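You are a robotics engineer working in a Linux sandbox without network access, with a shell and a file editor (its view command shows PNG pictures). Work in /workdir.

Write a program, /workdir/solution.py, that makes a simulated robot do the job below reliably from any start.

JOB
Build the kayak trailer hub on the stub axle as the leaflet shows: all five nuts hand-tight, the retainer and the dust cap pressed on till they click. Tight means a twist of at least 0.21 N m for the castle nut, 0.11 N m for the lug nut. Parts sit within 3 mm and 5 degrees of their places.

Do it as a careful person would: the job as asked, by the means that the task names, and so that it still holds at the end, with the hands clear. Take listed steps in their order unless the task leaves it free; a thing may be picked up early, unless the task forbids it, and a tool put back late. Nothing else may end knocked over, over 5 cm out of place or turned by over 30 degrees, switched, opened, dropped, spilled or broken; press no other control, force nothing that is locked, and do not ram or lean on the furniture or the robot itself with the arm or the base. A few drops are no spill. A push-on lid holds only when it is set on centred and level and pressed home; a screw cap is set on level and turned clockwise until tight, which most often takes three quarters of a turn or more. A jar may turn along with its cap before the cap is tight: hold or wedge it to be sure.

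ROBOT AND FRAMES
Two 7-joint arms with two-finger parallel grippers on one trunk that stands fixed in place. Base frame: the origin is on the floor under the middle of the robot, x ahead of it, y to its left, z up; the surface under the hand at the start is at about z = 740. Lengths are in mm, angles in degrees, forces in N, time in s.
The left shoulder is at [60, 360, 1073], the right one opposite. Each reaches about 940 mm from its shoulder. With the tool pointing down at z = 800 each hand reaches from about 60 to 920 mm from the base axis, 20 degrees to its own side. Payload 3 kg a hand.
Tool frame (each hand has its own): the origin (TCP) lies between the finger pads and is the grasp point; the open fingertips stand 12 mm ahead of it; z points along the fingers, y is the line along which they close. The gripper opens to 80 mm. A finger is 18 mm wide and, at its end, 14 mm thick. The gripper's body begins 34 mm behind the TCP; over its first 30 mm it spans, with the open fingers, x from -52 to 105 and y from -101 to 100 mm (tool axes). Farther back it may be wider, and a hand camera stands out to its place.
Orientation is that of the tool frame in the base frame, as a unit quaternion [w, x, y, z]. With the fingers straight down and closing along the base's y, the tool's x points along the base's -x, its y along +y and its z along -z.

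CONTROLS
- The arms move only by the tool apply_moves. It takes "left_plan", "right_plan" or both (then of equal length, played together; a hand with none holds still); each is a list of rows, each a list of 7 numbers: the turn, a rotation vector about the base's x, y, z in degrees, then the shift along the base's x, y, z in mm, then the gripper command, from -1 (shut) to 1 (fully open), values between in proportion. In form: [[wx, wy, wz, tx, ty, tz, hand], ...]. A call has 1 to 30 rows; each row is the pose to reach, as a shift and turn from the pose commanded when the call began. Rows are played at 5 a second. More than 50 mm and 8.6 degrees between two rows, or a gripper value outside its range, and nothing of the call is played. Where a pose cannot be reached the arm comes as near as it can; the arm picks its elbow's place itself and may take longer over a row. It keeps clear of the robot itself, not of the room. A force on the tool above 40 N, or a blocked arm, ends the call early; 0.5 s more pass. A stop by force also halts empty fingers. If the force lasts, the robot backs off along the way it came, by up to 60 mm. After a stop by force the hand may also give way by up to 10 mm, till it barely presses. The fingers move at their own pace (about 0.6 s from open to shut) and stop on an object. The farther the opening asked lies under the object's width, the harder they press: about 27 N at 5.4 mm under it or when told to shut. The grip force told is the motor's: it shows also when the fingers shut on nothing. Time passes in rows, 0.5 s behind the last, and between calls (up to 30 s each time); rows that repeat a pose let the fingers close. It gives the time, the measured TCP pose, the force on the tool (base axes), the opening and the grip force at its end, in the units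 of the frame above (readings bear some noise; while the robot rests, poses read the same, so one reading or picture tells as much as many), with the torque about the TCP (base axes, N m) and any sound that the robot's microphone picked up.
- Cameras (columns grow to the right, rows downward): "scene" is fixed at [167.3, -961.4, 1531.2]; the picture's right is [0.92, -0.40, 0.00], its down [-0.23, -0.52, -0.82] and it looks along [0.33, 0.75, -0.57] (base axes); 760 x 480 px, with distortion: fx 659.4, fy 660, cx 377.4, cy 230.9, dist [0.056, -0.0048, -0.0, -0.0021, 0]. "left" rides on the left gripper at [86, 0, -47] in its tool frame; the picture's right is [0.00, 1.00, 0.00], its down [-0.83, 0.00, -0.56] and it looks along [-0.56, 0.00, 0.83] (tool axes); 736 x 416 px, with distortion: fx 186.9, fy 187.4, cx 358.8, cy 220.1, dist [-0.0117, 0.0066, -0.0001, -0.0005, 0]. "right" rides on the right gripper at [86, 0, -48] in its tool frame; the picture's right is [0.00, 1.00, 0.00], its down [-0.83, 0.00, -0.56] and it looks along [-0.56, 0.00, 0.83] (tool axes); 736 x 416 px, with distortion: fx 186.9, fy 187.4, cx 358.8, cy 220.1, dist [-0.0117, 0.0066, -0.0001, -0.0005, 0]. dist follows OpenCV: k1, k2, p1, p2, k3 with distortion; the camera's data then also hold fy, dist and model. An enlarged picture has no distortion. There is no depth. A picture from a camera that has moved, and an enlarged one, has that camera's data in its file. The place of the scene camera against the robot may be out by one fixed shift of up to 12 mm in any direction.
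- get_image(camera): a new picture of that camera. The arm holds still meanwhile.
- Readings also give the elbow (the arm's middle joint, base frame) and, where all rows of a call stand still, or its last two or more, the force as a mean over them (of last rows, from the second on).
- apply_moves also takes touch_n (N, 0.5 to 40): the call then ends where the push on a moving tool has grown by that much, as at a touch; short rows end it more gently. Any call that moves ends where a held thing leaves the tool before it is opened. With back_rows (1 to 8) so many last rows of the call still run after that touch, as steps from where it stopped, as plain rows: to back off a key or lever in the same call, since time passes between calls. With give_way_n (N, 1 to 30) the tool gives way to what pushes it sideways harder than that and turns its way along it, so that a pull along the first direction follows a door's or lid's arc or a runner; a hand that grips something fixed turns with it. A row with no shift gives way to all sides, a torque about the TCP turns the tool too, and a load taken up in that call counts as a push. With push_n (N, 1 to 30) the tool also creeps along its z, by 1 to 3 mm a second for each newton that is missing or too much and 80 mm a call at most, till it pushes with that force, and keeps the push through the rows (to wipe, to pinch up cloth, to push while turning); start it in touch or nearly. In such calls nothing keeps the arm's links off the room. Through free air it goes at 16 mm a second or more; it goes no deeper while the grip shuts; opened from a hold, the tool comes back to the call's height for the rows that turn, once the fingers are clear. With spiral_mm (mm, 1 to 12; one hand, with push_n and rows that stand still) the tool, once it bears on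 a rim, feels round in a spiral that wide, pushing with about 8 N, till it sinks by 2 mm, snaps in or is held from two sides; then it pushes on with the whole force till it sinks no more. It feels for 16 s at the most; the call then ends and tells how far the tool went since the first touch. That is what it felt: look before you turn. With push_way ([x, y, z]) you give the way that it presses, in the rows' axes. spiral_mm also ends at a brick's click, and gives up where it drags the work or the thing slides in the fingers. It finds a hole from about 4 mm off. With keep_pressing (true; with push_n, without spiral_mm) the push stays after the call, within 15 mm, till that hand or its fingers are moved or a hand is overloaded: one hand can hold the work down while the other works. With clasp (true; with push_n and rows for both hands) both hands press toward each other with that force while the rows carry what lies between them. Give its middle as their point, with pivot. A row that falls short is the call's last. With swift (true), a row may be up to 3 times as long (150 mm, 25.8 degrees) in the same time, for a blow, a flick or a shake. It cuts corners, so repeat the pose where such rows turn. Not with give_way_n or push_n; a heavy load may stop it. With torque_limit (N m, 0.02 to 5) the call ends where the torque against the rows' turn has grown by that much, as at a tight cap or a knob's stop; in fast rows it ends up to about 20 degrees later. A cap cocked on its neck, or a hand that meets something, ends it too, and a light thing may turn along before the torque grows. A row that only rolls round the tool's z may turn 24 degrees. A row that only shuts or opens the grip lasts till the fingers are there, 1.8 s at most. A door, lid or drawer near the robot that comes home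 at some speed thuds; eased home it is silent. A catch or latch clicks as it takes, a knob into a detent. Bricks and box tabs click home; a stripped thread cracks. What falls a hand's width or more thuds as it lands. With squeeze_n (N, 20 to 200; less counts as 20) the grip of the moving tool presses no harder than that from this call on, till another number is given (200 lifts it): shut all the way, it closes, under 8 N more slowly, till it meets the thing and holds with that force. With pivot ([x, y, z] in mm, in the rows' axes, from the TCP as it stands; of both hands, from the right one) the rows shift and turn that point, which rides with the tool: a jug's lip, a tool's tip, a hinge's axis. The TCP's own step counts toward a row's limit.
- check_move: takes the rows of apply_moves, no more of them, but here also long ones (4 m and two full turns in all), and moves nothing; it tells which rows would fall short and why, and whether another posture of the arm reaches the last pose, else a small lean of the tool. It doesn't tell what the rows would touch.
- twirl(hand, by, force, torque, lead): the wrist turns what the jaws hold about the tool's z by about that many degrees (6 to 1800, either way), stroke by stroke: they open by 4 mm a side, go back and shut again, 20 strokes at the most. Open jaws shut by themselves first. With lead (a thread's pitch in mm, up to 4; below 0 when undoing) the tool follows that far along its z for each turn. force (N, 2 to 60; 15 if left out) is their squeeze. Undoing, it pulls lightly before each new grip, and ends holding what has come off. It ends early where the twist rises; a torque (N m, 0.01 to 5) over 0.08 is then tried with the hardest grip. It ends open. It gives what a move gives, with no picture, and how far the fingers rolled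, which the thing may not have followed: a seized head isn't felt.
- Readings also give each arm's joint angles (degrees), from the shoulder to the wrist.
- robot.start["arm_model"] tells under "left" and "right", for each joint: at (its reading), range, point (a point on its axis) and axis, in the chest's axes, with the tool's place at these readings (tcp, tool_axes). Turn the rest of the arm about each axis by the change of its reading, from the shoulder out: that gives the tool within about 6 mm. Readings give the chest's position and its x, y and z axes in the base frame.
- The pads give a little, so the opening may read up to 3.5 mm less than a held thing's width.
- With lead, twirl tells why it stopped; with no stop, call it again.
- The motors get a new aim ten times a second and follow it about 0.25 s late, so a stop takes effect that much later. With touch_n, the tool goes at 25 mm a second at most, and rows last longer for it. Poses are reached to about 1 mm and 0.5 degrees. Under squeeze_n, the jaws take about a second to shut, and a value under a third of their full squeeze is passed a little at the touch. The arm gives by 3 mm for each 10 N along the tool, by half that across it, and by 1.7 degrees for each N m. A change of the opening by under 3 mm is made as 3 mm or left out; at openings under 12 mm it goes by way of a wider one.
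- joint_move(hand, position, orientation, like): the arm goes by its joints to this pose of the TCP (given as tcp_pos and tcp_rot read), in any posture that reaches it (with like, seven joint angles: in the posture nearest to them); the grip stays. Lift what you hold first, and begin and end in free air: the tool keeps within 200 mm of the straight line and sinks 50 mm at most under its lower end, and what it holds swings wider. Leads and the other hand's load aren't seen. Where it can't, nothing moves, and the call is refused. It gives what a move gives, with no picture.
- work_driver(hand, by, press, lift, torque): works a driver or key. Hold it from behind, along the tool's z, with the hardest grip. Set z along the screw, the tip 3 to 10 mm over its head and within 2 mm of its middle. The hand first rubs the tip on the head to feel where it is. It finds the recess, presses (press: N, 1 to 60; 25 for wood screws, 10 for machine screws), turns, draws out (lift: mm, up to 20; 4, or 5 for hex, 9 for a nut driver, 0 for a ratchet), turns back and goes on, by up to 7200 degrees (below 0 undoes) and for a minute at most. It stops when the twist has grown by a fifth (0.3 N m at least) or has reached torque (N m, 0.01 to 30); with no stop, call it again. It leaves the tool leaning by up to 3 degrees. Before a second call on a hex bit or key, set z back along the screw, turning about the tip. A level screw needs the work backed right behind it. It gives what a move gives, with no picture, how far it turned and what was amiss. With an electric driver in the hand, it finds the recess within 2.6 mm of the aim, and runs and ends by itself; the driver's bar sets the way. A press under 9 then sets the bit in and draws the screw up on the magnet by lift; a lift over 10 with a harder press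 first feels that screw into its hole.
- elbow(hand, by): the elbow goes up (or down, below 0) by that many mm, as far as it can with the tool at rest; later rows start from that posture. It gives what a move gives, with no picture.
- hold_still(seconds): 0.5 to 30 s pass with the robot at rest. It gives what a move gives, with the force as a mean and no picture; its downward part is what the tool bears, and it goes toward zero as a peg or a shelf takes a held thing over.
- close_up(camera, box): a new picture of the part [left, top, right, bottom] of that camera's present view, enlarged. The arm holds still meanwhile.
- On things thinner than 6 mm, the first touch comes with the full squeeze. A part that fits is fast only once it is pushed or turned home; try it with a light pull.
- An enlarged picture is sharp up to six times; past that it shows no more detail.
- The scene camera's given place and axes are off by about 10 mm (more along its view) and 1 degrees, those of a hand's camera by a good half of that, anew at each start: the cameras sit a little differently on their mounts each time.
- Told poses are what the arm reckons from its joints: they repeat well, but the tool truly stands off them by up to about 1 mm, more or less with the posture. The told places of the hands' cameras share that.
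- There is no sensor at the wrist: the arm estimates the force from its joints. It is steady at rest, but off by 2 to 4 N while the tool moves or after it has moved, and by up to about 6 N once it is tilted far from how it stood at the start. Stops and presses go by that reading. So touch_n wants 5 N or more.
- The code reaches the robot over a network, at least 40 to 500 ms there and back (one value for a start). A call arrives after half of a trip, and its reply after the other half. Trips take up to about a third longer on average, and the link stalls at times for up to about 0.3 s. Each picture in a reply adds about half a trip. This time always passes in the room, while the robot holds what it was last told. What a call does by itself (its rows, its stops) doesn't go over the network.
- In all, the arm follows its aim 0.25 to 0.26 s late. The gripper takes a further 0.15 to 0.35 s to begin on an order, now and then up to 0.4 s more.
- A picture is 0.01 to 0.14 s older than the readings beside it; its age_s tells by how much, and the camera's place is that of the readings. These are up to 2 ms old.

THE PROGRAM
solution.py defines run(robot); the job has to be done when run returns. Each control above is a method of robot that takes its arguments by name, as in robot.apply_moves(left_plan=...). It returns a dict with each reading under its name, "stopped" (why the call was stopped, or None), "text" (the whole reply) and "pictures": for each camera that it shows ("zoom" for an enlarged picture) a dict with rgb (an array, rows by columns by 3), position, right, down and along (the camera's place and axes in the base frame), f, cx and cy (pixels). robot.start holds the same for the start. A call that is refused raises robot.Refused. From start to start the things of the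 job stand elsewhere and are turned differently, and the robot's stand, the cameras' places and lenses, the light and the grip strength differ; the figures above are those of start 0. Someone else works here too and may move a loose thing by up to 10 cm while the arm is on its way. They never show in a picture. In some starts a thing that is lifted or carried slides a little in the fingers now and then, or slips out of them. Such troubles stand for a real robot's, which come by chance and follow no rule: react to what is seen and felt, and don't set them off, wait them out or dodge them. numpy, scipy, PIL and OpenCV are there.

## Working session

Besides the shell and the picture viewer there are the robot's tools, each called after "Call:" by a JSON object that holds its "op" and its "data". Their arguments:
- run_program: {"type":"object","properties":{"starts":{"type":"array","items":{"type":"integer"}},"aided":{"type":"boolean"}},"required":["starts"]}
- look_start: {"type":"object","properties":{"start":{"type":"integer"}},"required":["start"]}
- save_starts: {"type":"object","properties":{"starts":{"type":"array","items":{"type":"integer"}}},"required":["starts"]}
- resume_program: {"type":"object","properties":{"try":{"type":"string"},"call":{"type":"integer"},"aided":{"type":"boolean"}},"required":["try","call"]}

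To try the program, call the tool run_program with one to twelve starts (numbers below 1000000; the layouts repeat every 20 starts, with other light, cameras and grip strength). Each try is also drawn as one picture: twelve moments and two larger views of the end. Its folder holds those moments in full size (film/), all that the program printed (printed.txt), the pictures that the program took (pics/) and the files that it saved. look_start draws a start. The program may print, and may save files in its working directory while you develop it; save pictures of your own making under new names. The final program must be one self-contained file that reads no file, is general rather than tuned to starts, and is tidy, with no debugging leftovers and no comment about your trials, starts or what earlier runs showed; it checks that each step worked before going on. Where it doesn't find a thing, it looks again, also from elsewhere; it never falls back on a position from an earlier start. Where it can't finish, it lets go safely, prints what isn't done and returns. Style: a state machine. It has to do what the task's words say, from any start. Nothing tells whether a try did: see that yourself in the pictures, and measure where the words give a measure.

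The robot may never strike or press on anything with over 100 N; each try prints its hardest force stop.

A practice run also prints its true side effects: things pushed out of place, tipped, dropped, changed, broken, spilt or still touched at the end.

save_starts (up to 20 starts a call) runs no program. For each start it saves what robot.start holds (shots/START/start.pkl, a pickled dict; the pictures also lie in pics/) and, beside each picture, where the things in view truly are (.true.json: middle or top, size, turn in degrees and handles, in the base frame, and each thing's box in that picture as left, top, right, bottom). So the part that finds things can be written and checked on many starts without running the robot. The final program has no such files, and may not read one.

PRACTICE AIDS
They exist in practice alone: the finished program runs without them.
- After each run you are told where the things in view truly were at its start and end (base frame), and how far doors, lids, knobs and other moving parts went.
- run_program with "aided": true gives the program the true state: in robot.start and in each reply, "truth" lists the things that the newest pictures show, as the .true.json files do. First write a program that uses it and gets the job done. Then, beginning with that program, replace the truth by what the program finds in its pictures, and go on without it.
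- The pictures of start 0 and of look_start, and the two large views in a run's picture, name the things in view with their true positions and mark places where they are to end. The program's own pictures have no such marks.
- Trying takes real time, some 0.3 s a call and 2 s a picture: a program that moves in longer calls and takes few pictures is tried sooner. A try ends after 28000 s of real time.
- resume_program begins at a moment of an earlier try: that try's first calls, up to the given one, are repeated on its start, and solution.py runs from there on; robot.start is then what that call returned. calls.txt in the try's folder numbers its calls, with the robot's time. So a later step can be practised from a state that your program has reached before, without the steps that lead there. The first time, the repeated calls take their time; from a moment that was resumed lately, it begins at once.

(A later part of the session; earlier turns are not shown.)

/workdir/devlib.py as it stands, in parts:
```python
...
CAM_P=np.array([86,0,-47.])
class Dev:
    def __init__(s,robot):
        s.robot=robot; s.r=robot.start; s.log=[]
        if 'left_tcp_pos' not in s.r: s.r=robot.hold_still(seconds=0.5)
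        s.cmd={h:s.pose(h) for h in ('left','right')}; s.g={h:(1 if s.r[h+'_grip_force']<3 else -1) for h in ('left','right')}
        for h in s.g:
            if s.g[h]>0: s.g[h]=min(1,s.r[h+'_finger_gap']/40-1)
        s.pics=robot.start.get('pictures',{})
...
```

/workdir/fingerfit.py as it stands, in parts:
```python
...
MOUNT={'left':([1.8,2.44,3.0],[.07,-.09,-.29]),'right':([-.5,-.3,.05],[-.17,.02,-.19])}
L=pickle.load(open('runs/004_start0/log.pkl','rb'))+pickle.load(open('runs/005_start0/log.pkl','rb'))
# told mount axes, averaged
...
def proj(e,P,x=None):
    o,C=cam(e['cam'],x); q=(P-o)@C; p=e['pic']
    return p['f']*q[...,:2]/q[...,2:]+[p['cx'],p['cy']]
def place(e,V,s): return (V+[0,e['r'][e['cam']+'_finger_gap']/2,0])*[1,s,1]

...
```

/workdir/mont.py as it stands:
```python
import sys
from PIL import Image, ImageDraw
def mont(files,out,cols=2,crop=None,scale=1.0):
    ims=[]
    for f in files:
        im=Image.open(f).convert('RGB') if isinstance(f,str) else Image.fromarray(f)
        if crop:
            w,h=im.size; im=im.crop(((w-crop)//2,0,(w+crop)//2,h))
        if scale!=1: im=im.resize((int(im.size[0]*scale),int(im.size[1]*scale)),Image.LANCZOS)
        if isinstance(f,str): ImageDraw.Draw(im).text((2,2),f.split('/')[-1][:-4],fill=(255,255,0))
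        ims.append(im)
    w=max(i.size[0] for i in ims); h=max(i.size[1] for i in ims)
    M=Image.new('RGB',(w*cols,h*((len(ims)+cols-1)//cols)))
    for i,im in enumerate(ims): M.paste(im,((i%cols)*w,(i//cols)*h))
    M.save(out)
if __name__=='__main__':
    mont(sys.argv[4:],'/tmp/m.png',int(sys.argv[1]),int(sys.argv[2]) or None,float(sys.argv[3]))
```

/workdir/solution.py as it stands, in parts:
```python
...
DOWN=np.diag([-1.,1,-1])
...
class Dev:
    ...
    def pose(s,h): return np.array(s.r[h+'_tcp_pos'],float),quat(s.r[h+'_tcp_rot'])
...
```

View /tmp/m.png

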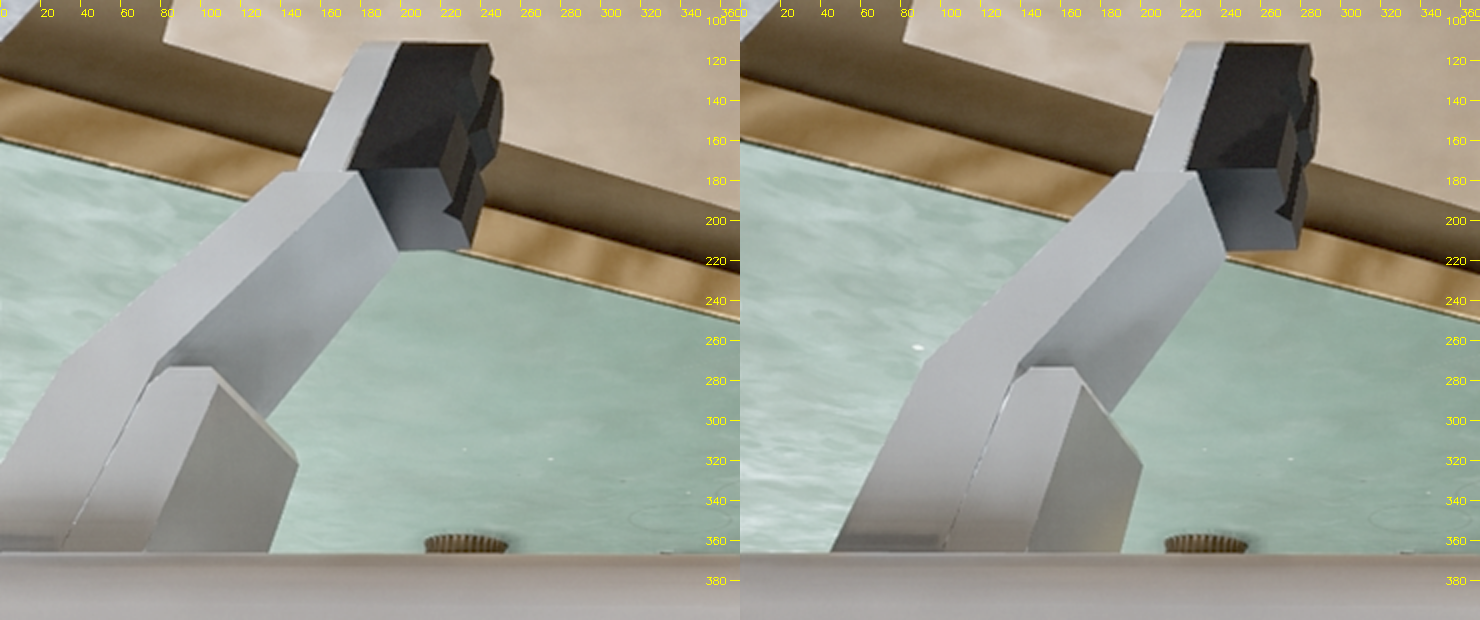

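```bash
cd /workdir; python3 - <<'EOF'
s=open('fingerfit.py').read()
s=s[:s.index("picks=")]
s+='''
picks=dict(A=(176,111,8.8),B=(194,111.5,8.8),C=(239,111,8.8),D=(149,175,8.8),E=(142,176,8.8),F=(168,174,8.8),G=(179,176,8.8),I=(199,215,-8.8),J=(234,214,-8.8),K=(32,270,10),L=(0,324,10.4),M=(133,298,-10),N=(149,322,-10.5),O=(106,273,10.5),P=(135,366,-10.5))
SEG=['AD','BF','AC','EK','KL','GI','IJ','IM','ON','NP']
names=list(picks)
e=L[4]
V=np.array([(lambda s:[x,*s.x])(least_squares(lambda v:proj(e,place(e,np.array([x,*v]),-1))-(u,w),[10,0])) for u,w,x in picks.values()])
V0=V.copy()
T=np.linspace(.1,.9,14)[:,None]
def pts(V): return np.concatenate([V[names.index(a)]*(1-T)+V[names.index(b)]*T for a,b in SEG]),np.concatenate([np.tile(V[names.index(b)]-V[names.index(a)],(len(T),1)) for a,b in SEG])
for e in E: e['im']=cv2.GaussianBlur(np.sqrt(e['pic']['rgb']/255.).astype(np.float32),(0,0),0.8)
def measure(e,s,V,reach,x=None):
    P,D=pts(V); uv=proj(e,place(e,P,s),x); t=proj(e,place(e,P+D*.01,s),x)-uv; t/=np.linalg.norm(t,axis=1)[:,None]; n=t[:,::-1]*[1,-1]
    o=np.arange(-reach-1,reach+1.01,.5)
    S=uv[:,None]+n[:,None]*o[None,:,None]
    I=sum(cv2.remap(e['im'],(S[...,0]+k*t[:,:1]).astype('f4'),(S[...,1]+k*t[:,1:]).astype('f4'),cv2.INTER_LINEAR,borderMode=cv2.BORDER_REPLICATE) for k in(-1.5,0,1.5))/3
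    g=np.linalg.norm(I[:,2:]-I[:,:-2],axis=2); o=o[1:-1]
    k=np.argmax(g[:,1:-1],1)+1; i=np.arange(len(k)); a,b,c=g[i,k-1],g[i,k],g[i,k+1]
    off=o[k]+.5*np.clip(.5*(a-c)/np.minimum(a-2*b+c,-1e-9),-1,1)
    ok=(b>.015)&(b>=a)&(b>=c)&(uv[:,0]>6)&(uv[:,0]<730)&(uv[:,1]>5)&(uv[:,1]<410)
    return uv+n*off[:,None],n,ok
if __name__=='__main__':
  X={h:np.r_[MOUNT[h][0],MOUNT[h][1]] for h in MOUNT}; X0=dict(X)
  for it,reach in enumerate((6,4,3,2,2,2)):
    obs=[(e,s,*measure(e,s,V,reach,X[e['cam']])) for e in E for s in(-1,1)]
    def f(z):
        W=z[12:].reshape(-1,3); P,_=pts(W); Xs={'left':z[:6],'right':z[6:12]}
        r=[((proj(e,place(e,P,s),Xs[e['cam']])-uv)*n).sum(1)[ok] for e,s,uv,n,ok in obs]
        return np.concatenate(r+[(W-V0).ravel()*.3]+[(Xs[h]-X0[h])/[.2,.2,.3,.04,.04,.04]*.3 for h in Xs])
    r=least_squares(f,np.r_[X['left'],X['right'],V.ravel()],loss='soft_l1',f_scale=.3); V=r.x[12:].reshape(-1,3); X={'left':r.x[:6],'right':r.x[6:12]}
    print(it,np.median(abs(r.fun)).round(3),X['left'].round(2),X['right'].round(2))
  for n,v in zip(names,V): print(n,v.round(2))
  P,_=pts(V)
  for e in E:
    obs=[(s,*measure(e,s,V,2,X[e['cam']])) for s in(-1,1)]
    r=least_squares(lambda x:np.concatenate([((proj(e,place(e,P,s),x)-uv)*n).sum(1)[ok] for s,uv,n,ok in obs]),X[e['cam']],loss='soft_l1',f_scale=.3)
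    if e['tag']=='fingers': print(e['cam'],e['r'][e['cam']+'_finger_gap'],(r.x-X[e['cam']]).round(2),np.median(abs(r.fun)).round(2),sum(o[3].sum() for o in obs))
  pickle.dump((names,V,SEG),open('finger.pkl','wb'))
'''
open('fingerfit.py','w').write(s)
EOF
time python3 fingerfit.py | tail -n +7
```

```text
0 0.289 [ 1.99  2.24  3.05 -0.02 -0.08 -0.31] [-0.51 -0.31 -0.24 -0.09 -0.   -0.19]
1 0.296 [ 1.96  2.22  3.02  0.01 -0.07 -0.33] [-0.49 -0.3  -0.19 -0.12 -0.   -0.19]
2 0.283 [ 1.96  2.27  3.05  0.01 -0.09 -0.32] [-0.51 -0.3  -0.18 -0.11 -0.01 -0.19]
3 0.274 [ 1.96  2.23  3.02  0.02 -0.08 -0.33] [-0.5  -0.28 -0.17 -0.12 -0.02 -0.18]
4 0.276 [ 1.96  2.23  3.03  0.02 -0.08 -0.33] [-0.5  -0.28 -0.17 -0.12 -0.01 -0.18]
5 0.274 [ 1.96  2.23  3.02  0.02 -0.08 -0.33] [-0.5  -0.28 -0.16 -0.12 -0.02 -0.18]
A [ 8.44 14.42 10.22]
B [8.56 9.48 9.56]
C [ 4.25  0.57 12.96]
D [ 8.59 14.49 -5.62]
E [ 8.45 15.87 -5.6 ]
F [ 8.68  9.43 -5.4 ]
G [ 8.79  8.05 -5.93]
I [-8.78  7.98 -5.72]
J [-8.58  0.27 -5.35]
K [ 10.07  25.43 -22.43]
L [ 10.18  25.37 -29.09]
M [-10.84  16.39 -20.13]
N [-11.53  12.07 -23.15]
O [ 10.48  13.16 -22.59]
P [-10.15  11.38 -29.77]
right 80.2 [-0.02  0.18 -0.13  0.07 -0.07  0.03] 0.2 235
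right 60.0 [-0.07  0.09  0.03  0.   -0.03  0.02] 0.18 270
right 39.9 [-0.03 -0.62  0.23 -0.11  0.31 -0.17] 0.26 261
right 20.1 [ 0.2  -0.68 -0.17  0.04  0.36 -0.2 ] 0.28 276
left 80.2 [ 0.03  0.15  0.05 -0.06 -0.05  0.04] 0.23 234
left 60.0 [-0.09  0.06 -0.    0.02 -0.03  0.01] 0.17 265
left 39.9 [-0.12 -0.03  0.07 -0.01  0.01 -0.01] 0.15 274
left 20.1 [ 0.19 -0.08 -0.07 -0.    0.05 -0.02] 0.22 280
right 80.2 [ 0.05  0.07  0.08 -0.07 -0.03  0.01] 0.19 247
right 52.1 [-0.01 -0.04 -0.05  0.02  0.01 -0.  ] 0.16 280
right 23.9 [-0.15 -0.31 -0.09  0.07  0.16 -0.06] 0.19 279
left 80.2 [ 0.05  0.08  0.06 -0.05 -0.02  0.02] 0.24 236
left 52.1 [ 0.02  0.1  -0.08  0.04 -0.03  0.04] 0.17 265
left 23.9 [-0.04 -0.37  0.13 -0.05  0.19 -0.1 ] 0.27 274
real	0m6.065s
user	0m11.180s
sys	0m0.203s
```

```bash
cd /workdir; cat > prof.py <<'EOF'
import pickle, numpy as np, cv2, json, glob
from PIL import Image
from devlib import *
from scipy.optimize import minimize
from scipy.ndimage import maximum_filter
MOUNT={'left':([1.96,2.23,3.02],[.02,-.08,-.33]),'right':([-.5,-.28,-.16],[-.12,-.02,-.18])}
CAM_R=Rot.from_euler('y',-34.148,degrees=True).as_matrix()@np.array([[0,1,0],[-1,0,0],[0,0,1]]).T
def view(e):
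    h=e['cam']; p=e['pic']; C=Rot.from_matrix(np.array([p[k] for k in('right','down','along')]).T).as_matrix(); R=C@CAM_R.T
    t,r=MOUNT[h]; im=cv2.GaussianBlur(np.sqrt(p['rgb']/255.).astype(np.float32),(0,0),0.8)
    return dict(o=np.array(e['r'][h+'_tcp_pos'])+R@(CAM_P+t),C=C@Rot.from_rotvec(r,degrees=True).as_matrix(),f=p['f'],c=np.array([p['cx'],p['cy']]),gx=cv2.Sobel(im,-1,1,0)/8,gy=cv2.Sobel(im,-1,0,1)/8,rgb=p['rgb'])
def proj(v,P):
    q=(P-v['o'])@v['C']; return v['f']*q[...,:2]/q[...,2:]+v['c']
A=np.linspace(0,2*np.pi,72,endpoint=False)
def score(vs,xy,r,z,cap=.04):
    r=np.atleast_1d(r).astype(float);z=np.atleast_1d(z).astype(float); tot=0
    for v in vs:
        f=lambda a:proj(v,np.stack([xy[0]+r[:,None]*np.cos(a),xy[1]+r[:,None]*np.sin(a),z[:,None]+0*a],-1))
        uv=f(A); t=f(A+.01)-uv; t/=np.linalg.norm(t,axis=-1,keepdims=True); uv=uv.astype('f4')
        g=np.linalg.norm(cv2.remap(v['gx'],uv,None,1)*t[...,1:]-cv2.remap(v['gy'],uv,None,1)*t[...,:1],axis=-1)
        tot=tot+(g/(g+cap)).mean(1)
    return tot/len(vs)
def peaks(vs,xy,rs,zs,n=14):
    S=np.array([score(vs,xy,rs,np.full(len(rs),z)) for z in zs])
    m=(S==maximum_filter(S,(7,7)))
    o=sorted([(S[i,j],rs[j],zs[i]) for i,j in zip(*np.nonzero(m))],reverse=True)[:n]
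    print('   '.join(f'r{r:.1f} z{z-740:.1f} ({s:.2f})' for s,r,z in sorted(o,key=lambda a:-a[2])))
def centre(vs,xy,r,z,span=4):
    best=max((score(vs,np.add(xy,[dx,dy]),np.repeat(r+np.arange(-1.5,1.6,.5),9),np.tile(z+np.arange(-2,2.1,.5),7)).max(),dx,dy) for dx in np.arange(-span,span+.1,.5) for dy in np.arange(-span,span+.1,.5))
    xy=np.add(xy,best[1:]); rr=np.repeat(r+np.arange(-1.5,1.6,.25),17); zz=np.tile(z+np.arange(-2,2.1,.25),13); k=score(vs,xy,rr,zz).argmax()
    s=minimize(lambda x:-score(vs,x[:2],x[2],x[3])[0],[*xy,rr[k],zz[k]],method='Nelder-Mead',options=dict(initial_simplex=np.r_[[np.zeros(4)],np.eye(4)*.3]+[*xy,rr[k],zz[k]]))
    print('centre',s.x.round(2),round(-s.fun,2)); return s.x[:2]
if __name__=='__main__':
    L=pickle.load(open('runs/005_start0/log.pkl','rb'))
    vs=[view(e) for e in L if e['tag']=='hub']
    xy=centre(vs,[727,133],25.5,827,1.5); peaks(vs,xy,np.arange(14,68,.15),np.arange(795,836,.2),18)
    for a in range(4):
        t=np.radians(-176+45+90*a); p=xy+50*np.array([np.cos(t),np.sin(t)]); q=centre(vs[:2],p,4.7,833,1.5); print(np.linalg.norm(q-xy),np.degrees(np.arctan2(*(q-xy)[::-1])))
    vs=[view(e) for e in L if e['tag']=='part'][:2]
    xy=centre(vs,[715,290],19,755,1.5); peaks(vs,xy,np.arange(10,26,.1),np.arange(738,757,.2),8)
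    vs=[view(e) for e in L if e['tag']=='part'][2:]
    xy=centre(vs,[788,-14],20,762,1.5); peaks(vs,xy,np.arange(5,26,.1),np.arange(750,768,.2),8)
    vs=[view(e) for e in L if e['tag']=='axle']
    def ray(v,uv): d=v['C']@np.r_[(np.array(uv)-v['c'])/v['f'],1]; return v['o'],d/np.linalg.norm(d)
    rs=[ray(vs[1],(735-130-236,415-102)),ray(vs[3],(735-130-211,415-204)),ray(vs[6],(735-130-248,415-158))]
    X=np.linalg.solve(sum(np.eye(3)-np.outer(d,d) for o,d in rs),sum((np.eye(3)-np.outer(d,d))@o for o,d in rs)); print(X)
    xy=centre(vs,X[:2],8.3,X[2],1.5); peaks(vs,xy,np.arange(6,26,.1),np.arange(744,905,.2),24)
EOF
time python3 prof.py
```

```text
centre [726.24 132.72  24.42 825.88] 0.77
r22.6 z89.8 (0.40)   r24.1 z89.6 (0.41)   r25.4 z87.0 (0.73)   r28.4 z86.8 (0.59)   r29.0 z86.4 (0.54)   r19.9 z86.4 (0.38)   r24.4 z86.0 (0.77)   r26.8 z84.4 (0.37)   r22.1 z81.8 (0.39)   r21.4 z80.8 (0.40)   r23.2 z77.6 (0.43)   r24.2 z77.2 (0.43)   r23.5 z76.4 (0.44)   r62.9 z71.0 (0.51)   r29.0 z71.0 (0.38)   r64.0 z70.0 (0.53)   r16.9 z64.4 (0.55)   r20.0 z64.4 (0.39)
centre [693.01  94.37   4.93 833.3 ] 0.65
50.740011076439764 -130.9149760739554
centre [764.54  99.95   4.92 833.12] 0.69
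50.403825364582346 -40.55228699347034
centre [758.88 171.29   4.95 833.02] 0.71
50.52837592971789 49.76661356076063
centre [687.43 165.74   4.87 833.15] 0.58
50.95697135959464 139.60885840186424
centre [714.7  289.98  19.58 754.87] 0.82
r10.8 z16.6 (0.34)   r19.6 z14.8 (0.81)   r13.8 z14.8 (0.75)   r12.9 z13.8 (0.73)   r23.2 z3.0 (0.50)   r21.8 z2.8 (0.39)   r21.8 z1.6 (0.36)   r12.8 z0.8 (0.36)
centre [788.45 -14.92  20.06 761.39] 0.76
r6.6 z23.6 (0.63)   r8.1 z22.0 (0.85)   r20.1 z21.4 (0.76)   r10.4 z21.4 (0.76)   r9.4 z20.2 (0.50)   r6.1 z18.4 (0.33)   r20.1 z17.4 (0.36)   r5.1 z17.4 (0.34)
[649.46719556  -1.27544115 877.61596132]
centre [ 6.4991e+02 -4.9000e-01  7.9500e+00  8.7797e+02] 0.47
r8.0 z138.0 (0.46)   r10.0 z135.4 (0.42)   r9.7 z109.4 (0.44)   r10.6 z109.0 (0.46)   r9.4 z108.2 (0.43)   r7.8 z107.4 (0.39)   r12.5 z107.0 (0.48)   r6.0 z107.0 (0.37)   r10.4 z105.4 (0.36)   r8.8 z104.6 (0.38)   r6.4 z104.4 (0.39)   r7.7 z104.4 (0.39)   r16.0 z40.6 (0.39)   r15.0 z40.0 (0.41)   r15.9 z38.8 (0.50)   r14.7 z32.2 (0.38)   r16.4 z31.2 (0.37)   r14.0 z30.4 (0.40)   r16.1 z30.0 (0.39)   r22.0 z29.2 (0.38)   r6.0 z24.2 (0.38)   r10.1 z21.2 (0.35)   r6.3 z16.2 (0.37)   r22.3 z8.2 (0.36)
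real	0m13.901s
user	0m13.846s
sys	0m0.140s
```

```bash
cd /workdir
mkdir -p src; cat > src/a_head.py <<'EOF'
"""Builds the kayak trailer hub on its stub axle, in the order of the leaflet.

Lengths are in mm, angles in degrees, forces in N and twists in N m. A tool pose is
[x, y, z, yaw, lean, roll]: all angles zero is fingers down with the camera towards the robot,
and a positive lean raises the camera.
"""
from dataclasses import dataclass, field

import cv2
import numpy as np
from scipy.spatial.transform import Rotation

TABLE = 740.0
UP = np.array([0.0, 0.0, 1.0])
FINGERS_DOWN = np.diag([-1.0, 1.0, -1.0])
FULL_GAP = 80.0
FINGERTIP = 12.0


class Setback(Exception):
    """A step did not work out; the state machine decides how to go on."""


# ---------------------------------------------------------------- geometry

def turn(axes, angles):
    return Rotation.from_euler(axes, angles, degrees=True).as_matrix()


def heading(angle):
    return np.array([np.cos(np.radians(angle)), np.sin(np.radians(angle)), 0.0])


def bearing_of(vector):
    return float(np.degrees(np.arctan2(vector[1], vector[0])))


def wrap(angle, period=360.0):
    return (angle + period / 2) % period - period / 2


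def unit(vectors):
    return vectors / np.maximum(np.linalg.norm(vectors, axis=-1, keepdims=True), 1e-9)


def apart(a, b):
    """Distance between two places as seen from above."""
    return float(np.hypot(a[0] - b[0], a[1] - b[1]))


@dataclass
class Frame:
    """A rigid placement: where an origin is and how its axes stand."""
    pos: np.ndarray
    rot: np.ndarray = field(default_factory=lambda: np.eye(3))

    def __matmul__(self, other):
        return Frame(self.pos + self.rot @ other.pos, self.rot @ other.rot)

    def inverse(self):
        return Frame(-self.rot.T @ self.pos, self.rot.T)

    def outward(self, points):
        return points @ self.rot.T + self.pos

    def inward(self, points):
        return (points - self.pos) @ self.rot

    @property
    def axis(self):
        return self.rot[:, 2]

    @property
    def tilt(self):
        return float(np.degrees(np.arccos(np.clip(self.rot[2, 2], -1, 1))))

    @property
    def yaw(self):
        return bearing_of(self.rot[:, 0])


def upright(place, height, yaw=0.0):
    return Frame(np.array([place[0], place[1], height], float), turn("z", yaw))


def pose_at(point, yaw=0.0, lean=0.0, roll=0.0):
    return np.array([*point, yaw, lean, roll], float)


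def frame_of(pose):
    return Frame(np.array(pose[:3], float), turn("ZYX", pose[3:]) @ FINGERS_DOWN)


def pose_of(frame, yaw_near):
    yaw, lean, roll = Rotation.from_matrix(frame.rot @ FINGERS_DOWN).as_euler("ZYX", degrees=True)
    return pose_at(frame.pos, yaw_near + wrap(yaw - yaw_near), lean, roll)


def raised(pose, by):
    return pose + [0, 0, by, 0, 0, 0]


def at_height(pose, height):
    return raised(pose, height - pose[2])
EOF
cat > src/b_shapes.py <<'EOF'


# ---------------------------------------------------------------- shapes of the parts

class Solid:
    """A turned or faceted body. Profiles are (height, radius) pairs from bottom to top; a
    faceted body's radius is taken over its corners, one of which lies at the angle `phase`."""

    def __init__(self, outer, inner=(), sides=0, phase=0.0, at=(0.0, 0.0), soft=()):
        self.outer = np.array(outer, float)
        self.inner = np.array(inner, float).reshape(-1, 2)
        self.sides, self.phase = sides, np.radians(phase)
        self.at = np.array([*at, 0.0])
        self.soft = soft

    def contains(self, points, inset=0.3):
        x, y, z = np.moveaxis(points - self.at, -1, 0)
        radius = reach = np.hypot(x, y)
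        if self.sides:
            half = np.pi / self.sides
            reach = radius * np.cos((np.arctan2(y, x) - self.phase) % (2 * half) - half) / np.cos(half)
        inside = (z > self.outer[0, 0] + inset) & (z < self.outer[-1, 0] - inset)
        inside &= reach < np.interp(z, *self.outer.T) - inset
        if len(self.inner):
            inside &= (radius > np.interp(z, *self.inner.T) + inset) | (z > self.inner[-1, 0] + inset)
        return inside

    def edges(self, eye, spacing):
        """Points on the creases and outlines as seen from `eye`, with the edges' directions."""
        def ring(z, r, angles):
            return np.stack([r * np.cos(angles), r * np.sin(angles), np.full(len(angles), z)], -1)

        def line(a, b):
            count = int(round(np.linalg.norm(b - a) / spacing))
            share = (np.arange(count)[:, None] + 0.5) / max(count, 1)
            return a + share * (b - a), np.tile(unit(b - a), (count, 1))

        def circle(z, r):
            angles = np.linspace(0, 2 * np.pi, max(8, int(2 * np.pi * r / spacing)), endpoint=False)
            return ring(z, r, angles), ring(0, 1, angles + np.pi / 2)

        pieces = [circle(z, r) for z, r in self.inner]
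        creases = [(z, r) for z, r in self.outer if z not in self.soft]
        corners = self.phase + np.linspace(0, 2 * np.pi, self.sides + 1)
        for z, r in creases:
            rim = ring(z, r, corners)
            pieces += [line(a, b) for a, b in zip(rim, rim[1:])] if self.sides else [circle(z, r)]
        ex, ey, ez = eye - self.at
        for (z0, r0), (z1, r1) in zip(self.outer, self.outer[1:]):
            angles = corners[:-1]
            if not self.sides:
                graze = (r0 + (r1 - r0) / max(z1 - z0, 1e-3) * (ez - z0)) / max(np.hypot(ex, ey), 1e-3)
                if abs(graze) >= 1:
                    continue
                angles = np.arctan2(ey, ex) + np.array([-1, 1]) * np.arccos(graze)
            pieces += [line(a, b) for a, b in zip(ring(z0, r0, angles), ring(z1, r1, angles))]
        points, directions = map(np.concatenate, zip(*pieces))
        return points + self.at, directions


class Shape:
    """A part made of solids. Its origin is the middle of its underside when it is mounted."""

    def __init__(self, solids, period=0.0):
        self.solids, self.period = solids, period
        self.height = max(s.outer[-1, 0] for s in solids)
        self.radius = max(s.outer[:, 1].max() + np.hypot(*s.at[:2]) for s in solids)

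    def contains(self, points):
        return np.any([solid.contains(points) for solid in self.solids], axis=0)

    def edges(self, frame, eye, spacing, screens=()):
        """The edges that show from `eye`; `screens` are (body, frame) pairs that may hide some."""
        local = frame.inward(eye)
        points, directions = map(np.concatenate, zip(*[s.edges(local, spacing) for s in self.solids]))
        steps = np.cumsum(np.linspace(0.8, 4.0, 30))[None, :, None]
        sight = points[:, None] + unit(local - points)[:, None] * steps
        hidden = self.contains(sight).any(1)
        for body, place in screens:
            hidden |= body.contains((place.inverse() @ frame).outward(sight)).any(1)
        return points[~hidden], directions[~hidden]


class Fingers:
    """The two fingers as a screen in front of a held part, in the tool frame."""

    def __init__(self, gap):
        self.gap = gap

    def contains(self, points):
        x, y, z = np.moveaxis(points, -1, 0)
        out = np.abs(y) - self.gap / 2
        inner, outer = np.interp(z, [-22, -7], [9, -1.5]), np.interp(z, [-22, -5], [27, 16])
        return (np.abs(x) < 10.5) & (z < FINGERTIP + 1) & (out > inner) & (out < outer)


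def spots(radius, count, first):
    return [tuple(radius * heading(first + 360.0 * k / count)[:2]) for k in range(count)]


STUD_CIRCLE = 50.8
AXLE_TOP = 138.0
FLANGE = 71.0
BOSS_TOP = 87.0
STUD_TOP = 93.0

SEAL = Shape([Solid([(0, 24.5), (8, 24.5)], [(0, 16.4), (8, 16.4)]), Solid([(7.9, 20.5), (8, 20.5)], [(8, 16.4)], soft=(7.9,))])
BEARING = Shape([Solid([(0, 23.1), (2.6, 23.1), (15, 19.6)], [(0, 13.8), (1, 12.9), (14, 12.9), (15, 13.8)])])
HUB = Shape([Solid([(0, 29), (63, 29), (63.01, 64.2), (70, 64.2), (FLANGE, 63.1), (71.01, 29), (BOSS_TOP, 28.6)],
                   [(64.4, 16.9), (86, 24.4), (BOSS_TOP, 25.4)], soft=(63,))]
            + [Solid([(FLANGE, 6), (91.7, 6), (STUD_TOP, 4.9)], at=at, soft=(FLANGE, 91.7))
               for at in spots(STUD_CIRCLE, 4, 45)], period=90)
WASHER = Shape([Solid([(0, 20), (4, 20)], [(0, 10.4), (4, 10.4)])])
CASTLE = Shape([Solid([(0, 17.3), (14, 17.3)], [(0, 10.3), (14, 10.3)], sides=6, phase=30)], period=60)
RETAINER = Shape([Solid([(0, 20.5), (12, 20.5)], [(0, 10.5), (12, 10.5)])])
LUG = Shape([Solid([(0, 10.97), (24, 10.97)], [(0, 6.3), (22, 6.3)], sides=6, phase=30),
             Solid([(24, 8.7), (26, 8.2), (28, 6.5), (29.5, 3.5), (30, 0.5)], soft=(26, 28, 29.5, 30))], period=60)
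CAP = Shape([Solid([(0, 24), (6, 24), (6.01, 27), (8, 27), (8.01, 24), (28, 24), (33, 15)])])
AXLE = Shape([Solid([(8, 22), (30, 22), (30.01, 16), (38.8, 16), (40, 14.9), (40.01, 12.5), (107, 12.5), (109, 10.6),
                     (109.01, 10), (135.5, 10), (AXLE_TOP, 8)], soft=(8, 40.01, 109.01)),
              Solid([(0, 77.8), (7.5, 77.8)], sides=4, phase=45)]
             + [Solid([(8, 9.8), (14, 9.8)], sides=6, at=at) for at in spots(56.6, 4, 45)], period=90)
EOF
cat > src/c_vision.py <<'EOF'


# ---------------------------------------------------------------- fitting shapes to pictures

@dataclass
class Match:
    frame: Frame
    score: float


class View:
    """An undistorted picture together with the place of the camera that took it."""

    def __init__(self, picture, camera):
        self.camera = camera
        self.f = picture["f"]
        self.centre = np.array([picture["cx"], picture["cy"]])
        self.rgb = np.asarray(picture["rgb"])
        self.size = np.array(self.rgb.shape[1::-1])
        self.image = cv2.GaussianBlur(np.sqrt((self.rgb + 4.0) / 259).astype(np.float32), (0, 0), 0.8)
        self.fields = {}

    def project(self, points):
        local = self.camera.inward(points)
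        return self.f * local[..., :2] / np.maximum(local[..., 2:], 1.0) + self.centre

    def pixel_size(self, point):
        return max(self.camera.inward(point)[2], 20.0) / self.f

    def shows(self, pixels, margin=3):
        return np.all((pixels > margin) & (pixels < self.size - 1 - margin), axis=-1)

    def normals(self, points, directions):
        along = unit(self.project(points + 0.05 * directions) - self.project(points))
        return along[..., ::-1] * [1, -1]

    @staticmethod
    def sample(image, pixels):
        return cv2.remap(image, pixels.astype(np.float32), None, cv2.INTER_LINEAR)

    def edge_field(self, blur):
        """Per pixel, the doubled angle of the edge normal as a vector that is 1 long at clear edges."""
        if blur not in self.fields:
            image = cv2.GaussianBlur(self.image, (0, 0), blur) if blur else self.image
            gx, gy = cv2.Sobel(image, -1, 1, 0) / 8, cv2.Sobel(image, -1, 0, 1) / 8
            xx, yy, xy = (gx * gx).sum(2), (gy * gy).sum(2), (gx * gy).sum(2)
            faint = max(3.0 * np.median(xx + yy), (0.02 / (1 + blur)) ** 2) * 2
            self.fields[blur] = np.dstack([xx - yy, 2 * xy]) / (xx + yy + faint)[..., None]
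        return self.fields[blur]

    def agreement(self, points, directions, shifts, blur):
        """How well the picture's edges follow the model's, for each shift of the model."""
        nx, ny = self.normals(points, directions).T
        seen = self.sample(self.edge_field(blur), self.project(points + shifts[:, None]))
        return (seen[..., 0] * (nx * nx - ny * ny) + seen[..., 1] * 2 * nx * ny).mean(1)

    def nearest_edges(self, pixels, normals, reach):
        """Offset along each normal to the strongest edge near by, and the trust in it."""
        offsets = np.arange(-reach - 1, reach + 1.01, 0.5)
        across = pixels[:, None] + normals[:, None] * offsets[:, None]
        along = normals[:, None, ::-1] * [1, -1]
        profile = sum(self.sample(self.image, across + k * along) for k in (-1.5, 0, 1.5)) / 3
        slope = np.linalg.norm(profile[:, 2:] - profile[:, :-2], axis=2)
        before, here, after = slope[:, :-2], slope[:, 1:-1], slope[:, 2:]
        offsets = offsets[2:-2]
        merit = np.sqrt(here) * (here >= before) * (here >= after) * np.exp(-0.5 * (offsets / reach) ** 2)
        best = np.arange(len(pixels)), merit.argmax(1)
        a, b, c = before[best], here[best], after[best]
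        offset = offsets[best[1]] + 0.25 * np.clip((a - c) / np.minimum(a - 2 * b + c, -1e-9), -1, 1)
        return offset, (merit[best] > 0) * self.shows(pixels) * b ** 2 / (b ** 2 + 0.015 ** 2)


def align(views, outlines, start, slack, reaches):
    """Move a frame till its edges lie on those in the pictures. `slack` says how far it may be off:
    in mm along, and in degrees about, the base axes."""
    frame, drift = start, np.zeros(6)
    stiffness = 1 / (np.maximum(slack, 1e-3) * np.repeat([1, np.pi / 180], 3)) ** 2
    for reach in reaches:
        rows, gaps, trusts = [], [], []
        for view, (local, directions) in zip(views, outlines):
            points = frame.outward(local)
            pixels, normals = view.project(points), view.normals(points, directions @ frame.rot.T)
            offset, trust = view.nearest_edges(pixels, normals, reach)
            push = np.stack([((view.project(points + 0.01 * e) - pixels) * normals).sum(1) / 0.01
                             for e in np.eye(3)], 1)
            rows.append(np.hstack([push, np.cross(points - frame.pos, push)]))
            gaps.append(offset)
            trusts.append(trust)
        rows, gaps, trusts = map(np.concatenate, (rows, gaps, trusts))
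        step = np.zeros(6)
        for _ in range(4):
            misfit = (gaps - rows @ step) / (0.3 * reach)
            weighted = rows.T * 0.2 * trusts / (1 + misfit ** 2) ** 2
            step = np.linalg.solve(weighted @ rows + np.diag(stiffness), weighted @ gaps - stiffness * drift)
        drift += step
        frame = Frame(frame.pos + step[:3], Rotation.from_rotvec(step[3:]).as_matrix() @ frame.rot)
    return Match(frame, float(np.mean(trusts * (np.abs(gaps - rows @ step) < 1.0))) if len(gaps) else 0.0)


def lattice(spans, step):
    axes = [np.arange(-round(span / step), round(span / step) + 1) * step for span in spans]
    return np.stack(np.meshgrid(*axes, indexing="ij"), -1).reshape(-1, 3)


def fit(view, shape, guesses, spans, slack, screens=(), tries=3):
    """The best placement of a shape within `spans` (mm along the base axes) of one of the guesses."""
    pixel = view.pixel_size(guesses[0].pos)
    step = max(1.5 * pixel, min(1.0, max(spans) / 6))
    blur = int(round(0.5 * step / pixel))
    shifts = lattice(spans, step)
    eye = view.camera.pos
    starts = []
    for guess in guesses:
        points, directions = shape.edges(guess, eye, max(2.0, shape.radius / 12), screens)
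        if len(points) > 8:
            merit = view.agreement(guess.outward(points), directions @ guess.rot.T, shifts, blur)
            for _ in range(tries):
                best = merit.argmax()
                starts.append((merit[best], Frame(guess.pos + shifts[best], guess.rot)))
                merit[np.linalg.norm(shifts - shifts[best], axis=1) < 1.9 * step] = -1
    spacing = max(1.0, 2 * pixel, shape.radius / 30)
    wide = max(2.0, 1.2 * step / pixel)
    matches = [Match(guesses[0], 0.0)]
    for _, start in sorted(starts, key=lambda s: -s[0])[:tries]:
        rough = align([view], [shape.edges(start, eye, spacing, screens)], start, slack, (wide, wide, 2.5))
        outline = shape.edges(rough.frame, eye, spacing, screens)
        matches.append(align([view], [outline], rough.frame, slack, (2.5, 2, 2)))
    return max(matches, key=lambda match: match.score)
EOF
cat > tlib.py <<'EOF'
import pickle, numpy as np, cv2, glob, json
src=''.join(open(f).read() for f in sorted(glob.glob('/workdir/src/[a-y]_*.py')))
exec(compile(src,'core','exec'))
from mont import mont
def overlay(v,shape,frame,screens=(),im=None,text=''):
    im=(255*(v.rgb/255.)**.7).astype(np.uint8).copy() if im is None else im
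    P,D=shape.edges(frame,v.camera.pos,1.5,screens)
    for u in v.project(frame.outward(P)): cv2.circle(im,(int(round(u[0])),int(round(u[1]))),1,(0,255,0),-1) if v.pixel_size(frame.pos)<.4 else cv2.circle(im,(int(round(u[0])),int(round(u[1]))),0,(0,255,0),-1)
    if text: cv2.putText(im,text,(150,14),0,.5,(255,255,0))
    return im
EOF
cat > /tmp/a.py <<'EOF'
import sys; sys.path.insert(0,'/workdir')
from tlib import *
from PIL import Image
import prof, time
def jview(n):
    p=json.load(open(f'runs/003_start0/pics/{n:03d}_zoom.json')); p['rgb']=np.array(Image.open(f'runs/003_start0/pics/{n:03d}_zoom.png').convert('RGB'))
    C=Rotation.from_matrix(np.array([p[k] for k in('right','down','along')]).T).as_matrix(); R=C@prof.CAM_R.T
    return View(p,Frame(np.array(p['position'])+[0.4,-0.6,0]+R@[-.5,-.28,-.16],C@Rotation.from_rotvec([-.12,-.02,-.18],degrees=True).as_matrix()))
ims=[]
sl=[5,5,.1,.1,.1,10]
def lying(p,a): return Frame(np.array([*p,749.5])-14*heading(a),turn('ZY',[a,90]))
for n,shape,G in [(9,CASTLE,[upright([607,-116],740,a) for a in range(0,60,6)]),(11,BEARING,[Frame(np.array([516,-139,755.]),turn('x',180))]),(13,RETAINER,[upright([568,-327],740)]),
   (16,LUG,[lying([645,-245],a) for a in range(0,360,10)]),(18,LUG,[lying([566,-250],a) for a in range(0,360,10)]),(21,CAP,[upright([461,14],740)]),(24,SEAL,[upright([546,26],740)]),(27,AXLE,[upright([650,0],740,a) for a in range(0,90,5)]),(29,HUB,[upright([727,133],740,a) for a in range(0,90,5)])]:
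    v=jview(n); t=time.time(); m=fit(v,shape,G,(6,6,0),sl); print(n,m.frame.pos.round(2),round(m.frame.yaw,1),round(bearing_of(m.frame.axis),1),round(m.score,2),round(time.time()-t,2))
    ims.append(overlay(v,shape,m.frame)[:,140:-140])
mont(ims,'/tmp/m.png',3)
EOF
python3 /tmp/a.py
```

```text
9 [ 606.47 -115.88  739.96] 36.3 -6.2 0.6 0.06
11 [ 515.78 -139.46  755.05] -1.2 -37.0 0.71 0.05
13 [ 568.25 -327.12  739.95] 1.1 9.5 0.83 0.04
16 [ 631.33 -238.19  749.53] -52.8 -25.4 0.86 0.1
18 [ 562.14 -264.56  749.54] 136.2 75.7 0.68 0.11
21 [460.19  13.64 739.99] 2.5 -139.3 0.35 0.05
24 [546.35  25.36 739.7 ] -1.9 -1.8 0.63 0.05
27 [ 6.4995e+02 -5.8000e-01  7.3998e+02] 0.0 58.2 0.59 0.19
29 [726.77 132.42 739.79] 4.5 33.7 0.75 0.15
```

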